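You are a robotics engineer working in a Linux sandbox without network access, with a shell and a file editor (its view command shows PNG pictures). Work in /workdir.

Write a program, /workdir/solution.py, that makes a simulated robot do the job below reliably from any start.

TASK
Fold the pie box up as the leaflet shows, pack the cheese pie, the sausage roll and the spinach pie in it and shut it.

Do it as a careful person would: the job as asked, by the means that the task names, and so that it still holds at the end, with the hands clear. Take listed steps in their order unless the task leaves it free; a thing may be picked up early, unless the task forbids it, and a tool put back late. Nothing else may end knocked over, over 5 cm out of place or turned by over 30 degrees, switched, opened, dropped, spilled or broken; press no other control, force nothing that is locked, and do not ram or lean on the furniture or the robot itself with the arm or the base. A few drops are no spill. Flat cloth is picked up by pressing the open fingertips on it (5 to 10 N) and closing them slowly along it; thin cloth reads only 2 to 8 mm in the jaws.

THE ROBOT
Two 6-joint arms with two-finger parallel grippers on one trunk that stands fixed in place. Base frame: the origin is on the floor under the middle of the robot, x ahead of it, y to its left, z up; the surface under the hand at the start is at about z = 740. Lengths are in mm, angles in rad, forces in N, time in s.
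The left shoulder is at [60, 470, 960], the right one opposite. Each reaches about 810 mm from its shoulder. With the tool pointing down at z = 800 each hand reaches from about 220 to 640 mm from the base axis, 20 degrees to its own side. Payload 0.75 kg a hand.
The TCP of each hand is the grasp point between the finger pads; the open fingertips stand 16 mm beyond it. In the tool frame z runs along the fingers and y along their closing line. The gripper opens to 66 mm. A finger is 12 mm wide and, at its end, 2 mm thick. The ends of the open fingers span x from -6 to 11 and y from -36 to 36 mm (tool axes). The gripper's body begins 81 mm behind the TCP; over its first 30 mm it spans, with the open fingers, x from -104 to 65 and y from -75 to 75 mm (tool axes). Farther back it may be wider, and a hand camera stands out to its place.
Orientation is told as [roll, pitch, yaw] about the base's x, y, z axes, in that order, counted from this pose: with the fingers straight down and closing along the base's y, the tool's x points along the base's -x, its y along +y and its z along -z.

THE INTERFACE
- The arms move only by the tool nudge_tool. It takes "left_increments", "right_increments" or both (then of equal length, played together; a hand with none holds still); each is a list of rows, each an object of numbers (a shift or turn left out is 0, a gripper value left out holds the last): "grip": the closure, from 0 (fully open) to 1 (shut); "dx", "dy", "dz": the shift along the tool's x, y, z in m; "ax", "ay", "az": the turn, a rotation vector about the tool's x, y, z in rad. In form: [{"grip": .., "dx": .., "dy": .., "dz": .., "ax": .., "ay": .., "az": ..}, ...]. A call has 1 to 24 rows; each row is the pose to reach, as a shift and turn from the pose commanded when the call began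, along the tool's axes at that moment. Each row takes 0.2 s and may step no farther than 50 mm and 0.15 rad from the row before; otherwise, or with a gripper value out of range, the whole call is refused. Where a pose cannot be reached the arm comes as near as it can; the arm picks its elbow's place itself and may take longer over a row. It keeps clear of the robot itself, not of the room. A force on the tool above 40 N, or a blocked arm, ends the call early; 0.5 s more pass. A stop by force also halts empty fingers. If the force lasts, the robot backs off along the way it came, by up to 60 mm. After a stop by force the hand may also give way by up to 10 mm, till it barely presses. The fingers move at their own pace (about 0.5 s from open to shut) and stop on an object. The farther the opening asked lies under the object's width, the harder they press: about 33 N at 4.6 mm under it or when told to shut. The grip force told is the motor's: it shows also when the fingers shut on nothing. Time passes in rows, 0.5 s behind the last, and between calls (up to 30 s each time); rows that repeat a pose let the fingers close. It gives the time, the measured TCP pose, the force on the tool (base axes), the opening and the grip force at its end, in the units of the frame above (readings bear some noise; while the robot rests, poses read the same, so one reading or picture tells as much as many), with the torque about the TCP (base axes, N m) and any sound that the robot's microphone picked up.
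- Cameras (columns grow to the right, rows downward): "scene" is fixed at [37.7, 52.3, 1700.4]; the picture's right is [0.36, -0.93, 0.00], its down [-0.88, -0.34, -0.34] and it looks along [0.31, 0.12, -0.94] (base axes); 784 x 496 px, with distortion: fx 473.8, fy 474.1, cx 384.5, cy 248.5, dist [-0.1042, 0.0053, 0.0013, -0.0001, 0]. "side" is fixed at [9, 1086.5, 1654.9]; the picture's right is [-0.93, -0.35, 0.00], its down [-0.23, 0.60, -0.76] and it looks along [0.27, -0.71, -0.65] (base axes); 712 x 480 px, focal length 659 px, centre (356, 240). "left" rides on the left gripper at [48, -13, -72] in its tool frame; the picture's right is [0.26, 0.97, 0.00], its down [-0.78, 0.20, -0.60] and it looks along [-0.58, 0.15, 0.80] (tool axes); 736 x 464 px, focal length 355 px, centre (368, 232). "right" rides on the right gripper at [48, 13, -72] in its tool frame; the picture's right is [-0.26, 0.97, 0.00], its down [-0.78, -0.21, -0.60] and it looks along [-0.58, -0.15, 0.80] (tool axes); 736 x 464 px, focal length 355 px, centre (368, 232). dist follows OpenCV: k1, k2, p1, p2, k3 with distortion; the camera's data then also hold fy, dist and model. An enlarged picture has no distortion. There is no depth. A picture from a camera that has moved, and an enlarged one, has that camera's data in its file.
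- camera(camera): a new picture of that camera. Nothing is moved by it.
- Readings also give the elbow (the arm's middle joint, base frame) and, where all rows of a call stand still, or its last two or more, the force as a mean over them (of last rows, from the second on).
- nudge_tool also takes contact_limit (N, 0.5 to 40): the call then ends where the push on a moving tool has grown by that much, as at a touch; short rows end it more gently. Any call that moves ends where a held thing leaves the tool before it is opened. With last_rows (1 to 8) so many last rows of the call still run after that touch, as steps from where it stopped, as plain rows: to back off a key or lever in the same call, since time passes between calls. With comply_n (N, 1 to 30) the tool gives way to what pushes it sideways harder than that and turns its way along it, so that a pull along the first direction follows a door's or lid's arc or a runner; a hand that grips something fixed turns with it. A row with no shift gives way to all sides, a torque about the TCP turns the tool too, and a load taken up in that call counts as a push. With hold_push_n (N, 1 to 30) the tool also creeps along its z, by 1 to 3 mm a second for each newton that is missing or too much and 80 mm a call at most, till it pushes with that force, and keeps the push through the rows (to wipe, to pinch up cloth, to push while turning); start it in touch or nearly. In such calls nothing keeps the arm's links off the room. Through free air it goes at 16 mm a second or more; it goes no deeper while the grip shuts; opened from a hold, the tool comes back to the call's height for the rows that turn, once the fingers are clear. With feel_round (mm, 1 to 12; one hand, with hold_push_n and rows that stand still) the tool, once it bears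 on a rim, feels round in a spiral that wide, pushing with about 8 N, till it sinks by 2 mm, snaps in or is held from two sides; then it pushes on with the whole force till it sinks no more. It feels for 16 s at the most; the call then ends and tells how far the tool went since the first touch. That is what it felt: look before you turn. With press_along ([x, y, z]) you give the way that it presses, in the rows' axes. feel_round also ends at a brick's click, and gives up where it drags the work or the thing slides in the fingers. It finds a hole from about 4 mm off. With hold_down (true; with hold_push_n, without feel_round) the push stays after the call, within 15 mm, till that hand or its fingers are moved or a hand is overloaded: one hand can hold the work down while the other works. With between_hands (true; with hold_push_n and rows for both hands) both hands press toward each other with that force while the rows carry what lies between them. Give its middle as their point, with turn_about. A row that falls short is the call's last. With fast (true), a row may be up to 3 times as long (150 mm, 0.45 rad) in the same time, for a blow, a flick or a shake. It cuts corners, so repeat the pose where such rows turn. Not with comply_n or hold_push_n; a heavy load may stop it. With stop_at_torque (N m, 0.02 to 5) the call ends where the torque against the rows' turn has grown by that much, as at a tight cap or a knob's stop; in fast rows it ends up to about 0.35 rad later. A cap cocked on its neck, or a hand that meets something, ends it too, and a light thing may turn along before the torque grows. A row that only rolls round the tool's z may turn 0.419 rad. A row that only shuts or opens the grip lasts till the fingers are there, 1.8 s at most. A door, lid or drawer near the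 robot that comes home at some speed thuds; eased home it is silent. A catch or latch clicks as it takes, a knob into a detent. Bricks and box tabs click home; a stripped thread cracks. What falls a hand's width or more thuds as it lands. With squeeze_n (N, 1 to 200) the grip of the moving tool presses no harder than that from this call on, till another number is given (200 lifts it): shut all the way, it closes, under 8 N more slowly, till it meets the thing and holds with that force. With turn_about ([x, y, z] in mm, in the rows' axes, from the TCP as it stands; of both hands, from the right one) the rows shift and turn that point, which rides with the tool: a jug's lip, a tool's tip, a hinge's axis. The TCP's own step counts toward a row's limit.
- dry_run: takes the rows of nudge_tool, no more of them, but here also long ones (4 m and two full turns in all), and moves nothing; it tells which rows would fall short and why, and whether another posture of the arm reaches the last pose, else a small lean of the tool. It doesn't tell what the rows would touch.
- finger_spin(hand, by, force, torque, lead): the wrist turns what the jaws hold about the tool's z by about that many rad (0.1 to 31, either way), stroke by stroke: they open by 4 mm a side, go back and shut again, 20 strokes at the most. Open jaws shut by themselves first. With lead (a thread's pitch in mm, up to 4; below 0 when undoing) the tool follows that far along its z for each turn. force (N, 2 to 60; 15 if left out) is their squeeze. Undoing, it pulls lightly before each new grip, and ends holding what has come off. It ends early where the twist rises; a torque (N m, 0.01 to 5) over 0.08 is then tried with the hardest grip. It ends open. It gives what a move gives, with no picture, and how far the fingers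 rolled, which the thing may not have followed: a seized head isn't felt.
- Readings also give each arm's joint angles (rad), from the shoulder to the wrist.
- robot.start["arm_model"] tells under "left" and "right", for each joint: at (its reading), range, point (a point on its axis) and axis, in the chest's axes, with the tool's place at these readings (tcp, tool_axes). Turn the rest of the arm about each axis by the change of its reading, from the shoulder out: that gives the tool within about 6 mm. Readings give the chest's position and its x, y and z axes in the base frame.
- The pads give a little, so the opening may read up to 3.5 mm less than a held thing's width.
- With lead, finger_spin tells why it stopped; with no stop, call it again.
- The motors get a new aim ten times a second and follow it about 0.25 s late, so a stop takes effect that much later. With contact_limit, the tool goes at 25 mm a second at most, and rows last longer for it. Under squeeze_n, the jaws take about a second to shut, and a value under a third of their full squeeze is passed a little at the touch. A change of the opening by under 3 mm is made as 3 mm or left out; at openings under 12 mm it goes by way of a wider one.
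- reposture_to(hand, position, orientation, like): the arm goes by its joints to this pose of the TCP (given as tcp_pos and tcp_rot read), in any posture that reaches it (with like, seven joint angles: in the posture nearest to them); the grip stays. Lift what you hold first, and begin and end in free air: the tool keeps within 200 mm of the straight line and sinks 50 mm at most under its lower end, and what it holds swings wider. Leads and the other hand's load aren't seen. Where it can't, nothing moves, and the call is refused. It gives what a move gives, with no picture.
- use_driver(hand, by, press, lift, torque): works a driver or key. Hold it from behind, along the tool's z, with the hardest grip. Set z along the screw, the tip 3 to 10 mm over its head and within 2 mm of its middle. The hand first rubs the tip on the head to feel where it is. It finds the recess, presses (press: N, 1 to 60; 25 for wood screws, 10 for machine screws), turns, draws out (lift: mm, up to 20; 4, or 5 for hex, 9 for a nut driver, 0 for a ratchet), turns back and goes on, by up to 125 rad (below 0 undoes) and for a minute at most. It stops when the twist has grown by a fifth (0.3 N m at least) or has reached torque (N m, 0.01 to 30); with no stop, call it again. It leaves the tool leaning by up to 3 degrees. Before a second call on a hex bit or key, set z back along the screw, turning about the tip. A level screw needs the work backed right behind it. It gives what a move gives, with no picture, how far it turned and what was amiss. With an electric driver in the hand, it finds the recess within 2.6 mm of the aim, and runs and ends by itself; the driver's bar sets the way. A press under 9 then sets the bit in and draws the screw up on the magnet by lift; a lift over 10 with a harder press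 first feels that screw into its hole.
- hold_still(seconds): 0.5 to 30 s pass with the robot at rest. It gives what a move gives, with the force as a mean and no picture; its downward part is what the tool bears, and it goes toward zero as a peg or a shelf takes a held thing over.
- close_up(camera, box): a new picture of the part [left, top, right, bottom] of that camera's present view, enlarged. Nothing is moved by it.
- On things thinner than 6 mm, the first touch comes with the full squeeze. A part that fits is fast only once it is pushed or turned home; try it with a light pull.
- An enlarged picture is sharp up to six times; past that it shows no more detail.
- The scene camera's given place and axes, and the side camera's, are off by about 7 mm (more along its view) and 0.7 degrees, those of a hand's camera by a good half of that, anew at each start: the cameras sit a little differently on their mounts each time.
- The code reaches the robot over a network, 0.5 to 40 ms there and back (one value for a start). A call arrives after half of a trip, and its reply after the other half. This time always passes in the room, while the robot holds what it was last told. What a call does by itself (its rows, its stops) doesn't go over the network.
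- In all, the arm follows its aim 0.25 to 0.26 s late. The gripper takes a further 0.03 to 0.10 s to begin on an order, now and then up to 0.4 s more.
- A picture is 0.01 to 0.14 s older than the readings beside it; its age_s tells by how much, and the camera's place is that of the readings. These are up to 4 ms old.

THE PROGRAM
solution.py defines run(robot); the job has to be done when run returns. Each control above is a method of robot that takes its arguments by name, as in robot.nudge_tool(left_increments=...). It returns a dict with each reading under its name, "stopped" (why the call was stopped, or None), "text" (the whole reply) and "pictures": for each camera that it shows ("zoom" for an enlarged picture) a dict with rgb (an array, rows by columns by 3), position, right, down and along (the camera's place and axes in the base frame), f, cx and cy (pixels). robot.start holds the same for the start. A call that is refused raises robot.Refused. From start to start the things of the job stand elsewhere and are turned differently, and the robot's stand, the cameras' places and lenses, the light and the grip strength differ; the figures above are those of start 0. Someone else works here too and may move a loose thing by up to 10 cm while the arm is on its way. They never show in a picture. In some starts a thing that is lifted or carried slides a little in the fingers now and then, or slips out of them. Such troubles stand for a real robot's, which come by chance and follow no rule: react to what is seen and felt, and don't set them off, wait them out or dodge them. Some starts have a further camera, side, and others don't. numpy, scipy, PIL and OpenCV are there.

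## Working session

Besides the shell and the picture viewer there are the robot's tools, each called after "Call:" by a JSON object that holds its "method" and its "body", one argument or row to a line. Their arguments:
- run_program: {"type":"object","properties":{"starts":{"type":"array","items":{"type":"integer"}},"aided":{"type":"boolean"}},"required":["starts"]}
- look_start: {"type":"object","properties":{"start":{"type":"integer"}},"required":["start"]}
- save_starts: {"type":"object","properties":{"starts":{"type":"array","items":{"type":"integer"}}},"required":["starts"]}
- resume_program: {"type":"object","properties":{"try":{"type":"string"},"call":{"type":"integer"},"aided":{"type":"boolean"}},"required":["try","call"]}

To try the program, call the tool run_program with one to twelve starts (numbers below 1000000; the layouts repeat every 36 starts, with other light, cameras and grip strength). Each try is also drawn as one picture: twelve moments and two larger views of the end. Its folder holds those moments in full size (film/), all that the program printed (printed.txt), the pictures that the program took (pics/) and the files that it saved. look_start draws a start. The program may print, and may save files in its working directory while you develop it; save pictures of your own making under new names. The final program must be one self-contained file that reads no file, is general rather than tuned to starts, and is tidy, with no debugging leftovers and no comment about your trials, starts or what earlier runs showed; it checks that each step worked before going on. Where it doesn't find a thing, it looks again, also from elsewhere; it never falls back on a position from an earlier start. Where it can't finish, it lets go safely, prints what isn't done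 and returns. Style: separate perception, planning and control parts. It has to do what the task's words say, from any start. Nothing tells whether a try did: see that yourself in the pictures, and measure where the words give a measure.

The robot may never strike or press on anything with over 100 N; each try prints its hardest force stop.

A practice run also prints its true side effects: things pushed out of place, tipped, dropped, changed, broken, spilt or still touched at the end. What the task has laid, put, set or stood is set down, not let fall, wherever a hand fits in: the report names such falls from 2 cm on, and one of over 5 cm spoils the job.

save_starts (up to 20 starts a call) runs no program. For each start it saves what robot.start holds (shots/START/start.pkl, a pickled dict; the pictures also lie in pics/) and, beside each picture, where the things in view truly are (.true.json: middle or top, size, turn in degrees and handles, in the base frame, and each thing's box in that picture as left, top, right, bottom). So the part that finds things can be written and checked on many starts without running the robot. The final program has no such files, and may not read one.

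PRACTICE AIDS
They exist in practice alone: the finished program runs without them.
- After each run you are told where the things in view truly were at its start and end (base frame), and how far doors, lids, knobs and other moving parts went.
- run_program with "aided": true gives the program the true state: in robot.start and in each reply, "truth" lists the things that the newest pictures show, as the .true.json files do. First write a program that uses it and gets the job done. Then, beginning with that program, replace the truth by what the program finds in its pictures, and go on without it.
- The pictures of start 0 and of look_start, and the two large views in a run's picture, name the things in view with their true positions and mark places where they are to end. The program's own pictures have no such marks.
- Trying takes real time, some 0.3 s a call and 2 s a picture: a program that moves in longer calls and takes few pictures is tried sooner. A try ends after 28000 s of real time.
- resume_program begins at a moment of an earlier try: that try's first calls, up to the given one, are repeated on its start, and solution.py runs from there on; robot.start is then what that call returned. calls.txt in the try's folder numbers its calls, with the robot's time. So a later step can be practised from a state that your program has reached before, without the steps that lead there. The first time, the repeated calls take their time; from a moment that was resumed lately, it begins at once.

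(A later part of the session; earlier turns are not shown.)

```bash
cd /workdir; cat src/k_job.py
```

```text
LOOKOUTS = {"left": Pose((250, 260, 1050), FINGERS_DOWN), "right": Pose((250, -50, 1050), FINGERS_DOWN)}
LID_STATES = [{"lid": lid, "tuck": tuck} for lid, tuck in ((90, 88), (76, 98), (48, 66), (26, 64), (5, 64))]


class Hold:
    """A hand's hold on the box: the tool in the box's frame, the box's place on the table and how it is lifted from there."""

    def __init__(self, grasp, flat):
        self.grasp, self.flat, self.lift = grasp, flat, Pose()

    @property
    def lifted(self):
        """The side that is off the table, if any."""
        return None if self.lift.R[2, 2] > 0.999 else "right" if self.lift.R[2, 0] > 0 else "left"

    def note(self, pose):
        """Takes in that the box is seen at this pose, where it has turned or slid in the jaws."""
        tool = self.flat @ self.lift @ self.grasp
        self.flat = laid_flat(pose @ self.lift.inverse())
        self.grasp = (self.flat @ self.lift).inverse() @ tool


def laid_flat(pose):
    return on_table(*pose.p[:2], Box(pose).yaw)


def close_to(a, b, mm, degrees):
    shift, angle = a.gap(b)
    return shift < mm and angle < rad(degrees)


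def in_box(place):
    return abs(place.p[0]) < 80 and abs(place.p[1]) < 50


class Job:
    """Does the steps in their order. What is seen of the box tells which step is next, so a failed one is done again."""

    TRIES = 4

    def __init__(self, robot):
        self.world = World()
        self.hands = Hands(robot, self.world)
        self.eyes = Eyes(self.hands, self.world)
        self.planner = Planner(self.hands.arms, self.world)
        self.holds, self.tabs = {}, Counter()
        self.surveyed = self.room_made = False
        self.carried = self.tray_home = self.trouble = None

    @property
    def box(self):
        return self.world.box

    @property
    def angles(self):
        return self.world.box.angles

    @property
    def locked(self):
        """The sides both of whose tabs have been heard to click home."""
        return [side for side in SIDES if self.tabs[side] >= 2]

    @property
    def cramped(self):
        return isinstance(self.trouble, Cramped)

    def steps(self):
        """Each step's name, whether it is done, how it is done, and how it may have left the creases if it fails."""
        angles = self.angles if self.box else Box(Pose()).angles

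        def unsure(*names):
            return [{name: angles[name] for name in names}]

        yield "find the things", self.surveyed, self.survey, []
        if isinstance(self.trouble, Crowded) and self.world.tray is not None:
            yield "make room for the box", self.room_made, self.make_room, []
        for wall in WALLS:
            yield f"raise the {wall} wall", angles[wall] > 62, partial(self.raise_wall, wall), unsure(wall, f"left {wall} ear")
        for side in ("right", "left"):
            outer, top, inner = (f"{side} {part}" for part in ("outer", "top", "inner"))
            rolled = angles[top] > 30
            for wall in WALLS:
                ear = f"{side} {wall} ear"
                yield f"fold the {ear} in", rolled or angles[ear] > 70, partial(self.fold_ear, side, wall), unsure(ear)
            yield f"raise the {side} side", rolled or angles[outer] > 35, partial(self.raise_side, side), unsure(outer)
            if side == "right":
                yield "set the back wall upright", rolled or angles["back"] > 82, self.square_back, unsure("back")
            shapes = [dict(zip((outer, top, inner), shape)) for shape in ((48, 0, 0), (51, 57, 37), (90, 82, 98))]
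            yield f"roll and lock the {side} side", side in self.locked, partial(self.lock_side, side), shapes
        for name in BERTHS:
            yield f"pack the {name}", name in self.world.packed, partial(self.pack, name), []
        if self.tray_home is not None:
            yield "put the tray back", norm(self.tray_home.p - self.world.tray.p) < 15, self.return_tray, []
        for part in ("left wing", "tuck", "right wing"):
            least, step = (48, self.fold_tuck) if part == "tuck" else (86, partial(self.fold_wing, part.split()[0]))
            yield f"fold the lid's {part}", angles[part] > least or angles["lid"] > 35, step, unsure(part)
        yield "shut the lid", angles["lid"] > 86, self.shut, LID_STATES

    def run(self):
        tries = Counter()
        while True:
            left = [(name, step, outcomes) for name, done, step, outcomes in self.steps() if not done]
            if not left or tries[left[0][0]] >= self.TRIES:
                break
            tries[left[0][0]] += 1
            self.attempt(*left[0])
        self.clear_hands()
        print("Not done: " + "; ".join(step[0] for step in left) if left else "The box is folded, packed and shut.")

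    def attempt(self, name, step, outcomes):
        try:
            step()
            self.trouble = None
        except (Trouble, self.hands.robot.Refused) as trouble:
            print(f"Could not {name}: {trouble}")
            self.trouble = trouble
            self.recover(outcomes)

    def clear_hands(self):
        """Sets down what is held, lets go and takes both hands out of the way, as far as that can be done."""
        moves = [self.put_back] + [partial(self.withdraw, hand) for hand in HANDS if hand not in self.holds]
        moves += [partial(move, hand) for hand in self.holds for move in (self.let_go, self.withdraw)]
        for move in moves:
            try:
                move()
            except (Trouble, self.hands.robot.Refused) as trouble:
                print(f"While clearing the hands: {trouble}")
        self.holds = {}

    def withdraw(self, hand):
        hands = self.hands
        if np.abs(hands.goal[hand] - hands.arms[hand].home).max() > 0.05:
            try:
                hands.ease_off(hand, max(hands.width(hand), 26))
                hands.draw_back(hand, 50)
            finally:
                hands.home(hand)

    def put_back(self):
        """Sets a pastry that is still in the hand down where it was taken."""
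        if self.carried is not None:
            (stroke, frame), self.carried = self.carried, None
            if self.hands.width(stroke.hand) > 15:
                self.hands.enter(stroke, frame, keep_grip=True)
                self.hands.send({stroke.hand: self.hands.line(stroke.hand, frame @ stroke.end + UP, step=12)})
                self.hands.jaws(stroke.hand, stroke.keys[0][1], 3, squeeze_n=200)

    def recover(self, outcomes):
        self.clear_hands()
        if self.surveyed:
            try:
                self.look(*outcomes, mm=25, degrees=12, doubt=45 if len(outcomes) == 1 else 7)
            except Trouble as trouble:
                print(f"While looking again: {trouble}")

    def survey(self):
        hands, world = self.hands, self.world
        hands.send({hand: hands.swing(hand, arm.home) for hand, arm in hands.arms.items()}, dict.fromkeys(HANDS, OPEN))
        world.box = self.search({}, {})
        self.find_things(self.eyes.table())
        self.calibrate()
        self.find_things(self.eyes.table())
        self.surveyed = True

    def find_things(self, view):
        world, reach = self.world, np.vstack(outlines(self.box))
        leaflet = find_leaflet(view) or on_table(reach[:, 0].max(), 0, 0)
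        world.leaflet = leaflet @ Pose((max(0, leaflet.inverse()(reach)[:, 0].max() + 4), 0, 0))
        world.near_edge = reach[:, 0].min()
        self.find_food(view)
        if world.tray is not None:
            world.table_end = on_table(0, TRAY.placed(world.tray).points[:, 1].min(), 0)

    def find_food(self, view):
        """Finds the tray and the pastries that are still to be packed."""
        world = self.world
        world.tray = find_tray(view) or world.tray
        world.pastries = find_pastries(view, world, [name for name in PASTRIES if name not in world.packed])

    def calibrate(self):
        def overview():
            return Fit([self.eyes.overhead(np.vstack(outlines(self.box)))], self.box, floating(15, 2), {}).solve()

        before, sightings = overview(), {}
        for hand in HANDS:
            sightings[hand] = []
            for q in self.planner.viewpoints(hand):
                self.hands.go(hand, q)
                sightings[hand] += filter(None, [self.eyes.sight_blank(hand, self.box)])
            self.hands.home(hand)
            if len(sightings[hand]) < 3:
                raise Trouble(f"the {hand} hand's camera does not see the blank well")
        fit = overview()
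        if not close_to(fit.box.pose, before.box.pose, 4, 1):
            raise Trouble("the blank has been moved")
        self.eyes.scene, pose = calibrate(self.hands.arms, Sighting(fit, 0.1), sightings)
        self.world.box = Box(pose)

    def creases(self):
        """Where each crease is taken to be while it isn't worked on, and how many degrees it may be off."""
        result = {name: (angle, 3) if angle > 10 else (0, 2) for name, angle in self.angles.items() if name != "floor"}
        if self.angles["back"] > 10:
            result["back"] = self.angles["back"], 7
        result.update((name, (angle, 0.3)) for name, angle in self.angles.items() if "wing" in name and angle > 70)
        for side in self.locked:
            result.update({side + " " + part: (90, 0) for part in ("back ear", "front ear", "outer", "top", "inner")})
            result.update(dict.fromkeys(WALLS, (89, 1)))
        return result

    def look(self, *expected, mm=8, degrees=4, doubt=20):
        """Brings what is known of the box up to date; expected are guesses at the creases that were worked on."""
        creases, pose_doubt, pivot = self.creases(), lying(mm, degrees), (0, 0, 0)
        for hold in self.holds.values():
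            pose_doubt += vec(0, 0, 1.5, rad(1.2), rad(1.2), 0)
            if hold.lifted:
                pose_doubt[3], pivot = rad(4), PIVOTS[hold.lifted]
            if hold.lifted == "right":
                creases.update({"left top": (6, 3), "left inner": (4, 3)})
        angles, doubts = ({name: pair[i] for name, pair in creases.items()} for i in (0, 1))
        doubts.update((name, doubt) for guess in expected for name in guess)
        pose = self.box.pose if self.holds else laid_flat(self.box.pose)
        guesses = [Box(pose, {**angles, **guess}) for guess in expected or [{}]]
        self.world.box = self.perceive(guesses, pose_doubt, doubts, pivot)

    def perceive(self, guesses, pose_doubt, doubts, pivot):
        """Looks for the box where it should be, then around there, then all over the table."""
        fit = self.eyes.box(guesses, pose_doubt, doubts, pivot)
        if not fit.trusted:
            fit = self.eyes.box(guesses, np.maximum(pose_doubt, lying(60, 20)), doubts, pivot)
        if fit.trusted:
            return fit.box
        if self.holds:
            raise Trouble("the box is not to be seen as it should be")
        return self.search(fit.prior.angles, doubts)

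    def search(self, angles, doubts):
        """Looks for the box all over the table."""
        for view in self.views_of_table():
            fit = find_box(view, angles, doubts)
            if fit.trusted:
                return fit.box
        raise Trouble("the box is not to be seen")

    def views_of_table(self):
        """From above, then again with the arms out of the way, then from each hand."""
        yield self.eyes.table()
        self.clear_hands()
        yield self.eyes.table()
        for hand in HANDS:
            self.hands.go(hand, self.hands.arms[hand].posture(LOOKOUTS[hand]))
            view = self.eyes.table(hand)
            self.hands.home(hand)
            yield view

    def turn_to(self, hand, point, azimuth, elevation):
        """Brings a hand's camera before a point of the box, if it can get there; the direction is in the box's frame."""
        q = self.planner.viewpoint(hand, self.box.pose(point), deg(self.box.yaw) + azimuth, elevation)
        self.hands.go(hand, self.hands.arms[hand].home if q is None else q, OPEN)

    def confirm(self):
        """Looks again once a hand has arrived, since the box may have been moved meanwhile."""
        before = self.box.pose
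        self.look()
        if not close_to(before, self.box.pose, 12, 6):
            raise Trouble("the box has been moved")

    def approach(self, plan):
        """Goes to the start of the stroke that plan makes from the creases' angles, and gives that stroke."""
        self.hands.enter(plan(self.angles), self.box.pose)
        self.confirm()
        return plan(self.angles)

    def take(self, hand, plan):
        """Pinches the box."""
        stroke = self.approach(plan)
        self.hands.perform(stroke, self.box.pose)
        self.hands.jaws(hand, 0, 2)
        self.note_hold(hand)

    def note_hold(self, hand):
        self.holds[hand] = Hold(self.box.pose.inverse() @ self.hands.pose(hand), self.box.pose)

    def let_go(self, hand, distance=70):
        hold = self.holds.get(hand)
        if hold:
            if hold.lifted:
                self.move_box(hand, [hold.flat @ hold.lift, hold.flat])
            del self.holds[hand]
            self.hands.jaws(hand, 28, 2)
            self.hands.draw_back(hand, distance)

    def move_box(self, hand, poses):
        self.hands.glide(hand, *[pose @ self.holds[hand].grasp for pose in along_way(poses, 14)], rest=1)
        self.world.box = Box(poses[-1], self.angles)

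    def stands_for(self, station, flat):
        """Whether a place of the box is near the one chosen for a step and will do; more is asked if a hand was cramped."""
        goal, margin = self.planner.place(station), 10 if self.cramped else 3
        return close_to(flat, goal, 5, 2) or close_to(flat, goal, 25, 8) and self.planner.suits(station, flat, margin)

    def shift(self, hand, station):
        """Takes the held box to its place for a step, lifted on the way as it is at the higher end."""
        hold, goal = self.holds[hand], self.planner.place(station)
        self.hands.home(OTHER[hand])
        lift = min(hold.lift, station.lift, key=lambda pose: pose.R[2, 2])
        way = [pose @ lift for pose in self.planner.way(hold.flat, goal, lift)]
        self.move_box(hand, [hold.flat @ hold.lift] + way + [goal @ station.lift])
        hold.flat, hold.lift = goal, station.lift

    def carry(self, hand, station):
        """Shifts the held box until it is seen to stand right for a step."""
        hold = self.holds[hand]
        for _ in range(3):
            if close_to(hold.lift, station.lift, 13, 4.5) and self.stands_for(station, hold.flat):
                return
            self.shift(hand, station)
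            self.look(mm=12, degrees=6)
            if not close_to(self.box.pose, hold.flat @ hold.lift, 35, 16):
                raise Trouble("the box has not come along")
            hold.note(self.box.pose)

    def take_tray(self, stroke):
        self.hands.enter(stroke, Pose())
        self.hands.perform(stroke, Pose())
        self.hands.jaws("right", 0, 3)

    def leave_tray(self, stroke, shift=NO_SHIFT):
< truncated lines 330-369 >
            if not self.cramped and self.planner.suits(station, self.box.pose, 5) or self.stands_for(station, self.box.pose):
                return
            if self.world.overlap():
                self.free_blank()
                continue
            goal = self.planner.place(station)
            way = [self.box.pose] + along_way(self.planner.way(self.box.pose, goal), 12)
            if not self.cramped:
                way = way[:4 + next((i for i, pose in enumerate(way) if self.planner.suits(station, pose, 10)), len(way))]
            hands = [hand for hand in HANDS if len(self.planner.pad(hand, way)) > min(3, len(way) - 1)]
            if len(hands) < 2:
                way, hands = self.planner.straight_way(goal), hands or ["left"]
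            self.drag(way, self.reach_for(way, *hands))
        raise Trouble("the blank does not slide to its place")

    def reach_for(self, way, *hands):
        """Brings fingertips over the blank, and gives their paths along as much of the way as all can go."""
        paths = {hand: self.planner.pad(hand, way) for hand in hands}
        count = min(len(path) for path in paths.values())
        if count < 2:
            raise Trouble("the blank is out of reach")
        for hand, path in paths.items():
            self.hands.go(hand, self.hands.arms[hand].posture(path[0] + 27 * UP), 0)
        self.confirm()
        return {hand: path[:count] for hand, path in paths.items()}

    def drag(self, way, paths):
        self.hands.drag(paths)
        self.world.box = Box(way[min(map(len, paths.values())) - 1], self.angles)
        self.look(mm=25, degrees=12)

    def pry_ear(self, wall):
        """The right hand pins the blank while the left hand lifts the wall's left ear off the table."""
        hands, ear = self.hands, f"left {wall} ear"
        hands.enter(prying(wall), self.box.pose)
        hands.perform(self.approach(lambda angles: pinning(wall)), self.box.pose)
        hands.pin("right", 22)
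        for _ in range(3):
            self.look()
            hands.enter(prying(wall), self.box.pose)
            hands.perform(prying(wall), self.box.pose)
            hands.pry("left", self.box.pose((-143, WALLS[wall] * 85, 0)), -self.box.pose.R[:, 0], EAR_LENGTH)
            self.look({ear: 22})
            if ear_is_up(wall, self.angles):
                break
        hands.unload("right", vec(0, -20, 50))
        hands.home("right")
        if not ear_is_up(wall, self.angles):
            raise Trouble("the ear stays flat")

    def raise_wall(self, wall):
        hands, ear = self.hands, f"left {wall} ear"
        self.slide(wall_station(wall, self.angles))
        if not ear_is_up(wall, self.angles):
            self.pry_ear(wall)
        hands.home("right")
        stroke = self.approach(partial(wall_raising, wall))
        hands.perform(stroke, self.box.pose, slice(1, 4))
        hands.jaws("left", 0)
        hands.perform(stroke, self.box.pose, slice(4, None))
        self.holds["left"] = hold = Hold(stroke.end, self.box.pose)
        self.look({wall: 88, ear: 0})
        if self.angles[wall] < 62:
            raise Trouble("the ear has slipped from the jaws")
        if wall == "back":
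            self.shift("left", wall_station("front", self.angles))
        hands.perform(wall_creasing(wall), hold.flat, slice(1, -1))
        hands.wait(10)
        hands.perform(wall_creasing(wall), hold.flat, slice(-1, None))
        del self.holds["left"]
        hands.jaws("left", 28, 3)
        hands.draw_back("left", 50)
        self.world.box = self.box.but({wall: 85, ear: 0})
        hands.home("left")
        self.look({wall: 84, ear: 0}, mm=15, degrees=7)

    def hold_for(self, side):
        """Has the other hand hold the box while a side is folded; gives that hand."""
        hand = OTHER[side]
        if hand not in self.holds:
            self.let_go(side)
            if side == "right":
                self.hands.home("right")
                self.take(hand, lambda angles: front_grip(angles["front"]))
                self.hands.glide(hand, self.box.pose @ front_grip().end, rest=1)
                self.note_hold(hand)
                self.world.box = self.box.but({"front": 90})
            else:
                self.hands.home("left")
                self.take(hand, lambda angles: side_grip("right"))
        return hand

    def fold_ear(self, side, wall):
        self.carry(self.hold_for(side), ear_station(side, self.angles))
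        stroke = back_ear_folding(side, self.angles) if wall == "back" else front_ear_folding(side)
        self.sweep(stroke, -2, 10)
        self.look({f"{side} {wall} ear": 89})

    def sweep(self, stroke, pause, seconds):
        """Makes a folding stroke, holding the crease at its farthest for a while so that it sets."""
        self.hands.enter(stroke, self.box.pose)
        self.hands.perform(stroke, self.box.pose, slice(1, pause))
        self.hands.wait(seconds)
        self.hands.perform(stroke, self.box.pose, slice(pause, None))

    def raise_side(self, side):
        self.carry(self.hold_for(side), raising_station(side, self.angles))
        self.sweep(side_raising(side), -4, 10)
        self.look({side + " outer": 50})

    def square_back(self):
        self.carry(self.hold_for("right"), rolling_station("right", self.angles))
        self.let_go("left", 45)
        self.look({"front": 88})
        self.hands.perform(self.approach(back_squaring), self.box.pose, slice(1, 3))
        self.hands.jaws("left", 0)
        self.hands.perform(back_squaring(self.angles), self.box.pose, slice(3, None))
        self.hands.jaws("left", 0)
        self.hands.jaws("left", 26, 2)
        self.hands.glide("left", self.hands.meant("left") + 70 * UP)
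        self.look({"back": 86})

    def lock_side(self, side):
        """Rolls the side's inner wall over the ears, squeezes it flat and presses its tabs into the floor's slots."""
        hands = self.hands
        self.carry(self.hold_for(side), rolling_station(side, self.angles))
        stroke, clicks = side_rolling(side, self.angles), hands.clicks
        hands.enter(stroke, self.box.pose)
        try:
            hands.perform(stroke, self.box.pose)
            self.double_wall(side)
            for squeeze, push in ((6, 15), (10, 24), (15, 32)):
                if self.tabs[side] + hands.clicks - clicks < 2:
                    hands.jaws(side, 14, 2)
                    hands.glide(side, self.box.pose @ side_locking(side, 40), rest=1)
                    hands.jaws(side, 0, 6, squeeze_n=squeeze)
                    hands.bear(side, -push * UP)
                    hands.ease_off(side, 14)
        finally:
            self.tabs[side] += hands.clicks - clicks
            hands.ease_off(side, 22 if hands.width(side) < 18 else OPEN)
            hands.draw_back(side, np.clip(TABLE + 115 - hands.meant(side).p[2], 30, 95))
        if side not in self.locked:
            raise Trouble("the tabs did not click home")
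        self.look()

    def double_wall(self, side):
        """Squeezes the inner wall against the outer one, low down, since its tabs must scrape over the floor."""
        hands = self.hands
        for height in (14, 8, 8):
            hands.glide(side, self.box.pose @ side_locking(side, height), rest=5, width=0)
            if hands.width(side) < 9:
                return
            hands.jaws(side, 26, 3)
        raise Trouble("the inner wall does not go home")

    def set_at(self, station):
        """Has the left hand slide the made-up box to its place for a step, unless it stands there."""
        for hand in list(self.holds):
            self.let_go(hand)
        if not self.stands_for(station, self.box.pose):
            self.hands.home("right")
            self.take("left", lambda angles: turning_grip())
            self.carry("left", station)
            self.let_go("left")
            self.hands.home("left")
            self.look()

    def find_pastry(self, name):
        """Looks from above and, failing that, with the right hand's camera into the box, at the tray and around the box.

        Gives the pastry's pose in the frame of the box, or None.
        """
        world, names = self.world, [other for other in PASTRIES if other not in self.world.packed]
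        self.find_food(self.eyes.table())
        tray = [] if world.tray is None else [self.box.pose.inverse()(world.tray.p)]
        for point in [(0, 12, 20), *tray, (0, -170, 0), (190, -60, 0), (-170, -100, 0), (150, 170, 0)]:
            if name in world.pastries:
                break
            self.turn_to("right", point, -90, 62)
            view = self.eyes.from_hand("right", self.box.pose(np.add(point, rounded(300, 200, 0) @ np.eye(2, 3))))
            world.pastries.update(find_pastries(view, world, names))
        return self.box.pose.inverse() @ world.pastries[name] if name in world.pastries else None

    def spot(self, hand, poses):
        """Where the hand's camera shows the pastries that should be at about these poses."""
        focus = np.vstack([pose(PASTRIES[name].points * (2.5, 2.5, 1)) for name, pose in poses.items()])
        return fit_pastries(self.eyes.from_hand(hand, focus), self.box, poses)

    def pack(self, name):
        hand, world = "right", self.world
        self.set_at(packing_station(self.angles))
        self.hands.home(*HANDS)
        place = self.find_pastry(name)
        if place is None:
            raise Trouble("it is not to be seen")
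        if not in_box(place):
            berth = self.planner.berth(hand, name)
            self.pick_up(hand, name, berth)
            self.lay_in(hand, name, berth)
            place = berth.pose
        self.inspect_packing(hand, name, place)

    def get_at(self, hand, name, berth):
        """Plans how a pastry is taken, first drawing the tray nearer if need be."""
        for _ in range(3):
            if name not in self.world.pastries:
                raise Trouble("it is not to be seen")
            grasp = self.planner.grasp(hand, name, berth)
            if grasp:
                return grasp
            shift = self.planner.nearer(hand, name)
            self.tray_home = self.tray_home or self.world.tray
            self.move_tray(shift)
        raise Trouble("it stays out of reach")

    def pick_up(self, hand, name, berth):
        hands, (stroke, frame) = self.hands, self.get_at(hand, name, berth)
        hands.enter(stroke, frame)
        for leg in (1, 2):
            frame = self.aim_anew(hand, name) @ frame
            hands.glide(hand, frame @ stroke.keys[leg - 1][0])
            hands.perform(stroke, frame, slice(leg, leg + 1), without=PASTRIES)
        del self.world.pastries[name]
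        hands.jaws(hand, stroke.keys[0][1])
        self.carried = stroke, frame
        hands.jaws(hand, 0, 8, squeeze_n=4)
        hands.glide(hand, hands.meant(hand) + 90 * UP, step=20, without=PASTRIES)
        self.feel(hand, name)

    def aim_anew(self, hand, name):
        """Looks at the pastry under the hand, and gives the small move that takes it to where it is seen."""
        before = self.world.pastries[name]
        rim = before(PASTRIES[name].points)
        close = {other: pose for other, pose in self.world.pastries.items() if PASTRIES[other].distance(pose, rim) < 25}
        now = self.spot(hand, close).get(name)
        if now is not None and PASTRIES[name].round:
            now = Pose(now.p, before.R)
        if now is None or not close_to(now, before, 12, 15):
            raise Trouble("it has been moved")
        self.world.pastries[name] = now
        return now @ before.inverse()

    def lay_in(self, hand, name, berth):
        hands, stroke = self.hands, placing(hand, berth)
        hands.enter(stroke, self.box.pose, keep_grip=True)
        self.confirm()
        self.feel(hand, name)
        hands.perform(stroke, self.box.pose, slice(1, -1), keep_grip=True)
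        self.feel(hand, name)
        self.carried = None
        hands.perform(stroke, self.box.pose, slice(-1, None))
        hands.jaws(hand, stroke.keys[-1][1], 3)
        hands.glide(hand, hands.meant(hand) @ Pose((0, 0, -25)), self.box.pose @ stroke.start, step=15, squeeze_n=200)

    def feel(self, hand, name):
        if not -16 < self.hands.width(hand) - PASTRIES[name].width < 6:
            raise Trouble("it is not in the jaws as it should be")

    def inspect_packing(self, hand, name, place):
        """Sees that a pastry lies in the box, and where all lie that are in it."""
        world = self.world
        self.turn_to(hand, (0, 12, 20), -90, 62)
        self.look()
        seen = self.spot(hand, {other: self.box.pose @ pose for other, pose in {**world.packed, name: place}.items()})
        if name not in seen:
            place = self.find_pastry(name) or place
            if not in_box(place):
                raise Trouble("it has not stayed in the box")
        world.pastries.pop(name, None)
        world.packed[name] = place
        world.packed.update((other, self.box.pose.inverse() @ pose) for other, pose in seen.items())

    def hold_lid(self):
        if "right" not in self.holds:
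            self.set_at(lid_station(self.angles))
            self.take("right", lid_grip)

    def fold_wing(self, side):
        """The other hand holds the lid, by its tuck flap once that is folded."""
        hand = OTHER[side]
        if self.angles["tuck"] < 30 and side == "left":
            self.hold_lid()
        elif hand not in self.holds:
            if side not in self.holds:
                self.set_at(lid_station(self.angles))
                self.hands.home(side)
            self.take(hand, partial(tuck_grip, hand))
            self.let_go(side, 80)
        self.sweep(wing_folding(side, self.angles), -5, 8)
        self.world.box = self.box.but({side + " wing": 90})
        if self.angles["tuck"] >= 30:
            self.let_go(hand)
        self.inspect_lid()

    def inspect_lid(self):
        """From the front, where it shows best how far the wings are turned in."""
        self.turn_to("left", (0, 25, 130), -90, 30)
        self.look({name: self.angles[name] for name in ("left wing", "right wing") if self.angles[name] > 30})

    def fold_tuck(self):
        self.hold_lid()
        self.sweep(tuck_folding(self.angles), -3, 0.5)
        self.look({"tuck": 62})

    def shut(self):
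        hands = self.hands
        self.set_at(lid_station(self.angles))
        hands.home("right")
        hands.perform(self.approach(shutting), self.box.pose)
        hands.send({"left": [hands.goal["left"]] * 7}, hold_push_n=3, press=-UP)
        hands.wait(10)
        hands.glide("left", hands.meant("left") + 60 * UP, step=10)
        self.world.box = Box(self.box.pose @ Pose((0, -10, 0)), {**self.angles, **LID_STATES[1]})
        hands.home("left")
        self.turn_to("right", (0, 0, 50), -10, 15)
        hands.wait(10)
        self.look(*LID_STATES, mm=20, degrees=6, doubt=7)


def run(robot):
    Job(robot).run()
```

```bash
cd /workdir; sed -n 322,385p src/k_job.py; cat src/i_plan.py
```

```text
            hold.note(self.box.pose)

    def take_tray(self, stroke):
        self.hands.enter(stroke, Pose())
        self.hands.perform(stroke, Pose())
        self.hands.jaws("right", 0, 3)

    def leave_tray(self, stroke, shift=NO_SHIFT):
        """Sets the tray down, that far from where it was taken, and sees where it and the pastries are."""
        hands, world = self.hands, self.world
        hands.glide("right", stroke.end + shift, step=5, rest=2, without=PASTRIES)
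        world.pastries = {name: pose + shift * world.on_tray(pose.p) for name, pose in world.pastries.items()}
        world.tray += shift
        hands.jaws("right", stroke.keys[0][1], 3)
        hands.glide("right", stroke.start + shift)
        hands.home("right")
        self.find_food(self.eyes.table())

    def move_tray(self, shift):
        """Slides the tray by its near end."""
        stroke = self.planner.tray_grip("right", self.hands.arms["right"].shoulder, shift)
        self.take_tray(stroke)
        self.leave_tray(stroke, shift)

    def make_room(self):
        """Eases the tray aside, by so little that it can stay there."""
        self.find_food(self.eyes.table())
        self.move_tray(self.planner.tray_shift(vec(0, -30, 0)))
        self.room_made = True

    def return_tray(self):
        self.hands.home(*HANDS)
        self.find_food(self.eyes.table())
        self.move_tray(self.tray_home.p - self.world.tray.p)

    def free_blank(self):
        """The right hand lifts the tray's edge a little while the left hand draws the blank out from under it."""
        stroke = self.planner.tray_grip("right", np.mean(self.world.overlap(), 0))
        way = self.planner.straight_way(self.box.pose)
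        paths = self.reach_for(way, "left")
        self.take_tray(stroke)
        self.hands.glide("right", stroke.end + 14 * UP, step=5)
        self.drag(way, paths)
        self.leave_tray(stroke)

    def slide(self, station):
        """Slides the flat-sided blank toward its place for a step, a fingertip of each hand on it, till it will do."""
        for _ in range(10):
            if not self.cramped and self.planner.suits(station, self.box.pose, 5) or self.stands_for(station, self.box.pose):
                return
            if self.world.overlap():
                self.free_blank()
                continue
            goal = self.planner.place(station)
            way = [self.box.pose] + along_way(self.planner.way(self.box.pose, goal), 12)
            if not self.cramped:
                way = way[:4 + next((i for i, pose in enumerate(way) if self.planner.suits(station, pose, 10)), len(way))]
            hands = [hand for hand in HANDS if len(self.planner.pad(hand, way)) > min(3, len(way) - 1)]
            if len(hands) < 2:
                way, hands = self.planner.straight_way(goal), hands or ["left"]
            self.drag(way, self.reach_for(way, *hands))
        raise Trouble("the blank does not slide to its place")

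    def reach_for(self, way, *hands):


def tray_solid(inset=0):
    x, y = TRAY_SIZE / 2 - inset
    return block(-x, x, -y, y, 0, 9)


TRAY = tray_solid()
LEAFLET = frustum((0, 200, -600, 600, 0), (300 * np.tan(LEAFLET_LEAN), 200, -600, 600, 300), 40)
BEYOND = block(200, 800, -500, -165, 0, 185, 60)
EASY_REACH = 625


class World:
    """What is known of the things on the table. Packed pastries have their poses in the frame of the box."""

    def __init__(self):
        self.box = self.leaflet = self.tray = self.near_edge = self.table_end = None
        self.pastries, self.packed = {}, {}

    def room(self, berth):
        """How far a pastry and the fingers stay from those that are packed, and from where the lid's flaps come down."""
        rim = berth.pose(berth.kind.points)
        fingers = berth.pose(np.outer((-1, 0, 1), (0, berth.kind.width / 2 + 5, 0)))
        gaps = [79 - np.abs(rim[:, 0]).max(), 56 + rim[:, 1].min(), 3 * (57 - rim[:, 1].max())]
        return min(gaps + [PASTRIES[name].distance(pose, [*rim[24:48], *fingers]) for name, pose in self.packed.items()])

    def gaps(self, name, frame):
        """How wide the gap to the next pastry is on either side of this one, along the frame's x."""
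        sides = [frame([(s * PASTRIES[name].width / 2, y, 0) for y in (-7, 0, 7)]) for s in (-1, 1)]
        return np.array([min([50] + [PASTRIES[other].distance(pose, side) for other, pose in self.pastries.items()
                                     if other != name]) for side in sides])

    def on_tray(self, point):
        return self.tray is not None and all(np.abs(self.tray.inverse()(point)[:2]) < TRAY_SIZE / 2)

    def overlap(self):
        """Those points of the flat blank's outline on which the tray lies."""
        return [] if self.box.angles["back"] > 10 else list(filter(self.on_tray, self.box.pose(RIM)))

    def things(self, without=()):
        poses = {"leaflet": self.leaflet, "tray": self.tray, "table's end": self.table_end, **self.pastries}
        solids = {"leaflet": LEAFLET, "tray": TRAY, "table's end": BEYOND}
        solids.update((name, kind.solid) for name, kind in PASTRIES.items())
        return {name: solids[name].placed(pose) for name, pose in poses.items() if pose is not None and name not in without}


class Station:
    """What a step asks of the box's place: the strokes to be made there, the shapes that the box takes on the way,
    how it is lifted, and the place (x, y, yaw in degrees) at which the arms are most at ease."""

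    def __init__(self, preferred, strokes, shapes, lift=Pose()):
        self.preferred, self.strokes, self.lift = vec(*preferred), list(strokes), lift
        self.shapes = [bulk(angles) for angles in shapes]


def bulk(angles):
    return {name: PANELS[name].solid.placed(frame) for name, frame in own_frames(angles).items()}


def between(start, goal, stride):
    """Poses of the box from start to goal, no point of it moving much farther than the stride."""
    shift, angle = start.gap(goal)
    count = 1 + int(max(shift, 250 * angle) / stride)
    return [start.toward(goal, (i + 1) / count) for i in range(count)]


def along_way(poses, stride):
    return [pose for a, b in zip(poses, poses[1:]) for pose in between(a, b, stride)]


class Planner:
    """Chooses where the box is worked on, how it gets there, and how pastries are taken."""

    OFFSETS = sorted(product(range(-72, 97, 12), range(-96, 157, 12), range(-24, 25, 4)),
                     key=lambda o: o[0] ** 2 + 0.5 * o[1] ** 2 + 12 * o[2] ** 2)

    def __init__(self, arms, world):
        self.arms, self.world, self.chosen = arms, world, {}

    def spaces(self, margin, box=None, without=()):
        """The room around each arm. The table is let down by the margin, since strokes end close to it."""
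        things = {**self.world.things(without), "table": ROOM["table"].placed(Pose(-margin * UP))}
        return {hand: Space(arm, things, box) for hand, arm in self.arms.items()}

    def postures(self, stroke, frame, space, margin, touch=("table",)):
        """The postures for a stroke's keys, or None. With a margin they are also well within the joints' range."""
        arm, result = space.arm, []
        slack = 0.02 if margin > 5 else 0.06
        for tool, _ in stroke.keys:
            pose = frame @ tool
            q = arm.solve(pose, result[-1], slack=slack) if result else arm.posture(pose, slack=slack, over=stroke.over)
            if q is None or arm.ease(q) < margin - 5:
                return None
            result.append(q)
        clear = all(space.gap(q, width, touch) >= margin for q, (_, width) in zip(result, stroke.keys))
        return result if clear else None

    def obstacles(self, margin=14):
        """What the box has to keep clear of. Where there is hardly any room, it may graze the tray's rim."""
        things = self.world.things()
        if margin < 3 and "tray" in things:
            things["tray"] = tray_solid(14).placed(self.world.tray)
        return Solids({"deck": ROOM["deck"], **things})

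    def leeway(self, shape, pose, obstacles):
        """How far a box of that shape stays from the things around it and from slipping over the table's edge."""
        gaps = Solids({name: solid.placed(pose) for name, solid in shape.items()}).gaps(obstacles).min(0)
        gaps[obstacles.names.index("leaflet")] += 4
        return min(gaps.min(), pose(PANELS["floor"].corners)[:, 0].min() - self.world.near_edge + 35)

    def suits(self, station, flat, margin, spaces=None, obstacles=None):
        pose, spaces, obstacles = flat @ station.lift, spaces or self.spaces(margin), obstacles or self.obstacles(margin)
        if any(self.leeway(shape, pose, obstacles) < margin for shape in station.shapes):
            return False
        for stroke in station.strokes:
            if self.postures(stroke, pose, spaces[stroke.hand], margin) is None:
                station.strokes.sort(key=lambda other: other is not stroke)
                return False
        return True

    def place(self, station):
        """The place nearest to the preferred one that suits the step."""
        key = tuple(station.preferred)
        flat, margin = self.chosen.get(key, (None, 0))
        if flat and self.suits(station, flat, min(margin, 7)):
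            return flat
        for margin in (14, 7, 2):
            spaces, obstacles = self.spaces(margin), self.obstacles(margin)
            for x, y, yaw in station.preferred + self.OFFSETS:
                flat = on_table(x, y, rad(yaw))
                if self.suits(station, flat, margin, spaces, obstacles):
                    self.chosen[key] = flat, margin
                    return flat
        raise Crowded("there is no room for the box")

    def way(self, start, goal, lift=Pose()):
        """Poses by which the box can slide from start to goal without meeting anything."""
        shape, obstacles = bulk(self.world.box.angles), self.obstacles()
        needed = min([8] + [self.leeway(shape, end @ lift, obstacles) - 1.5 for end in (start, goal)])
        middle = start.toward(goal, 0.5)
        shifts = sorted(product(range(-60, 61, 20), range(-40, 121, 20)), key=norm)
        turns = [middle.R, start.R, goal.R]
        for vias in [[]] + [[Pose(middle.p + (*shift, 0), R)] for shift in shifts for R in turns]:
            poses = [start] + vias + [goal]
            if all(self.leeway(shape, pose @ lift, obstacles) >= needed for pose in along_way(poses, 12)):
                return poses
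        raise Crowded("there is no way for the box")

    def pad(self, hand, way):
        """A fingertip's poses on a flat panel, for sliding the blank along as much of a way as can be.

        Both hands are rolled alike, since they are told one direction to press in.
        """
        box, s = self.world.box, SIDES[hand]
        space = self.spaces(8, box)[hand]
        spots = [(195, 0, "inner"), (115, -88, "front ear"), (115, 88, "back ear"), (208, 38, "inner"),
                 (208, -38, "inner"), (120, 0, "outer"), (30, 0, None)]
        attitudes = ((-105, 30), (-115, 39), (-70, 30), (-40, 20)) if s > 0 else ((40, 30), (90, 25), (0, 25), (0, 5))
        frames, best = box.frames(), []
        for (u, v, part), (lean, tilt) in product(spots, attitudes):
            spot = vec(s * u, v, 1)
            if frames[hand + " " + part if part else "floor"](spot)[2] > TABLE + 4:
                continue
            poses = [tool_pose(pose(spot) + 2 * UP, lean, tilt, 180) for pose in way]
            postures = [space.arm.posture(poses[0] + 27 * UP)]
            if postures[0] is None or space.gap(postures[0], 0, ("table",)) < 12:
                continue
            free = self.spaces(8)[hand]
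            for pose in poses:
                q = space.arm.solve(pose, postures[-1])
                if q is None or space.arm.ease(q) < 8 or free.gap(q, 0, ("table",)) < 8:
                    break
                postures.append(q)
            best = max(best, poses[:len(postures) - 1], key=len)
            if len(best) == len(way):
                break
        return best

    def straight_way(self, goal):
        """The way for one fingertip, which cannot turn the blank: into the clear, and as near to a goal as can be."""
        pose, shape, obstacles = self.world.box.pose, bulk(self.world.box.angles), self.obstacles()
        ends = [pose + (x, y, 0) for x, y in product(range(-60, 61, 10), range(0 if self.world.overlap() else -60, 91, 10))]
        ends.sort(key=lambda end: 0.1 * norm(end.p - goal.p) - min(self.leeway(shape, end, obstacles), 18))
        needed = min(8, self.leeway(shape, pose, obstacles) - 1.5)
        return [pose] + next(way for way in (between(pose, end, 8) for end in ends)
                             if all(self.leeway(shape, step, obstacles) >= needed for step in way))

    def tray_grip(self, hand, near, shift=NO_SHIFT):
        """The stroke that sets the jaws astride the tray's rim, as near as can be to a point.

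        It can be made just as well once the tray has been moved by the shift.
        """
        tray, box, (x, y) = self.world.tray, self.world.box, TRAY_SIZE / 2 - 4
        ends = [(Pose(), self.spaces(0, box)[hand]), (Pose(shift), self.spaces(0, box, PASTRIES)[hand])]
        spots = [(tray((s * x, along, 0)), 90) for s in (-1, 1) for along in range(-110, 111, 22)]
        spots += [(tray((along, s * y, 0)), 0) for s in (-1, 1) for along in (-48, 0, 48)]
        spots.sort(key=lambda pair: norm(pair[0] - near))
        for (spot, along), tilt, spin in product(spots[:12], (0, 20, -20, 35, -35), (90, -90)):
            lean = deg(Box(tray).yaw) + along
            stroke = Stroke(hand, lambda z: (tool_pose(spot + z * UP, lean, tilt, spin), 38), [45, 4], stride=12)
            postures = (self.postures(stroke, frame, space, 3, ("table", "tray")) for frame, space in ends)
            if all(some and abs(some[-1][5]) < 2.2 for some in postures):
                return stroke
        raise Trouble("there is no hold on the tray")

    def berth(self, hand, name):
        """The place nearest to the pastry's own at which it has room; where there is none, on top of the others."""
        own, space = vec(*BERTHS[name]), self.spaces(0)[hand]
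        shifts = product(range(-84, 85, 4), range(-52, 53, 4))
        options = [(Berth(name, *(own + shift)), norm(shift)) for shift in shifts if all(np.abs(own + shift) < (54, 40))]
        scores = [min(self.world.room(berth), 8) - 0.04 * distance for berth, distance in options]
        for i in np.argsort(scores)[:-9:-1]:
            if scores[i] > -9 and self.postures(placing(hand, options[i][0]), self.world.box.pose, space, -3):
                return options[i][0]
        return Berth(name, 0, 0, 22)

    def grasp(self, hand, name, berth):
        """The stroke that takes a pastry and the frame that it is made in, or None if it is out of reach.

        The tool leans as it will at the berth, so that the pastry comes down level, or more where it has to reach far.
        """
        pose, options = self.world.pastries[name], []
        space, height = self.spaces(10, self.world.box, PASTRIES)[hand], 11 if self.world.on_tray(pose.p) else 8
        for more, sideways in sorted(product(range(0, 29, 7), (0, -12, 12)), key=lambda pair: pair[0] + 2 * abs(pair[1])):
            awkward = 0.15 * (more + 2 * abs(sideways))
            if options and min(option[0] for option in options) < awkward - 4:
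                break
            for yaw in rad(range(0, 360, 15) if berth.kind.round else (90, 270)):
                frame = pose @ Pose(R=turn((0, 0, yaw)))
                gaps = self.world.gaps(name, frame)
                stroke = picking(hand, berth.kind.width, gaps, height, berth.lean - 3 + more, sideways)
                postures = self.postures(stroke, frame, space, -3, ("table", "tray"))
                if postures:
                    ease = min(min(space.arm.ease(q) for q in postures), 30)
                    gap = min(space.gap(postures[-1], OPEN, ("table", "tray")), gaps.min() - 14, 12)
                    options.append((abs(postures[-1][5]) + awkward - 0.1 * ease - 0.3 * gap, stroke, frame))
        return min(options, key=lambda option: option[0])[1:] if options else None

    def tray_shift(self, wanted):
        """A shift of the tray that goes as far in the wanted direction and meets nothing."""
        world = self.world
        around = Space(self.arms["right"], world.things(("tray", *PASTRIES)), world.box).solids
        for angle in rad((0, 20, -20, 35, -35)):
            shift = turn((0, 0, angle)) @ wanted / np.cos(angle)
            gaps = Solids({"tray": TRAY.placed(world.tray + shift + 20 * UP)}).gaps(around)
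            if gaps.min() > 8 and (world.tray + shift).p[0] > world.near_edge + 90:
                return shift
        raise Trouble("the tray cannot be moved")

    def nearer(self, hand, name):
        """The shift of the tray that brings a pastry on it within easy reach."""
        place = self.world.pastries[name].p
        if not self.world.on_tray(place):
            raise Trouble("it is out of reach")
        inward = (self.arms[hand].shoulder - place) * (1, 1, 0)
        return self.tray_shift(unit(inward) * max(norm(inward) - EASY_REACH, 25))

    def viewpoint(self, hand, point, azimuth, elevation):
        """A posture from which a hand's camera sees a point, past the fingers and from about that direction; or None."""
        arm, space = self.arms[hand], self.spaces(0, self.world.box)[hand]
        changes = sorted(product((0, -15, 15, -30, 30), (0, 10, 20), (0, -30, 30)), key=lambda c: norm(vec(*c) * (1, 1, 0.5)))
        for (aside, higher, farther), spin in product(changes, (-90, 90)):
            R = tool_pose(point, azimuth + aside, 90 - elevation - higher - 15 * np.sign(spin), spin).R
            q = arm.posture(Pose(point - R @ ((220 + farther) * PAST_FINGERS + LENS), R))
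            if q is not None and arm.ease(q) > 15 and space.gap(q, OPEN) > 30:
                return q
        return None

    def viewpoints(self, hand):
        """Postures from which a hand's camera sees the blank, with the wrist turned in many ways."""
        arm, middle = self.arms[hand], self.world.box.pose((0, 50, 0))
        inward, space = unit((arm.shoulder - middle) * (1, 1, 0)), self.spaces(0)[hand]
        for spin, aside, tilt in ((-190, 35, 25), (-140, -40, 35), (-90, 0, 5), (-60, 45, 35), (0, -30, 20), (50, 10, 35)):
            R = tool_pose(middle, deg(np.arctan2(inward[1], inward[0])) + aside, tilt, spin).R
            sight = R @ vec(-0.35, 0, 0.93)
            for back in sorted(range(-160, 320, 20), key=abs):
                q = arm.posture(Pose(middle + 230 * sight / sight[2] + back * inward - R @ LENS, R))
                if q is not None and arm.ease(q) > 20 and space.gap(q, OPEN) > 45:
                    yield q
                    break


def wall_station(wall, angles):
    """The back wall is raised near the robot and creased farther out, where the front wall is done next."""
    strokes = [wall_raising(wall, angles)] + ([] if ear_is_up(wall, angles) else [pinning(wall), prying(wall)])
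    if wall == "back":
        return Station((345, 185, -96), strokes, [angles])
    return Station((415, 195, -104), strokes + [wall_creasing(name) for name in WALLS], [angles, {**angles, "back": 152}])


def holding(side):
    """How the box is held while a side is folded."""
    return front_grip() if side == "right" else side_grip("right")


def ear_station(side, angles):
    strokes = [back_ear_folding(side, angles), front_ear_folding(side), holding(side)]
    if side == "right":
        return Station((385, 150, -102), strokes, [angles], tipped(side, 18))
    return Station((392, 148, -85), strokes, [angles])


def raising_station(side, angles):
    preferred, tip = ((370, 140, -92), 15) if side == "right" else ((392, 148, -85), 13)
    return Station(preferred, [side_raising(side), holding(side)], [angles], tipped(side, tip))


def rolling_station(side, angles):
    strokes = [side_rolling(side, angles), holding(side)]
    if side == "right":
        return Station((368, 155, -83), strokes + [back_squaring(angles), side_grip("right")], [angles])
    return Station((405, 150, -72), strokes, [angles])


def turning_grip():
    """The left hand's hold on its own side wall, high enough to miss what lies in the box."""
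    return side_grip("left", 16, 45)


def packing_station(angles):
    strokes = [placing("right", Berth(name, *place)) for name, place in BERTHS.items()]
    return Station((335, 95, -3), strokes + [turning_grip()], [angles])


def lid_station(angles):
    folded = {**angles, "lid": 0, "tuck": 62}
    strokes = [wing_folding(side, folded) for side in SIDES] + [lid_grip(folded), tuck_folding(folded), tuck_grip("left", folded)]
    return Station((385, 150, -86), strokes + [shutting(folded), turning_grip()], [angles])
```

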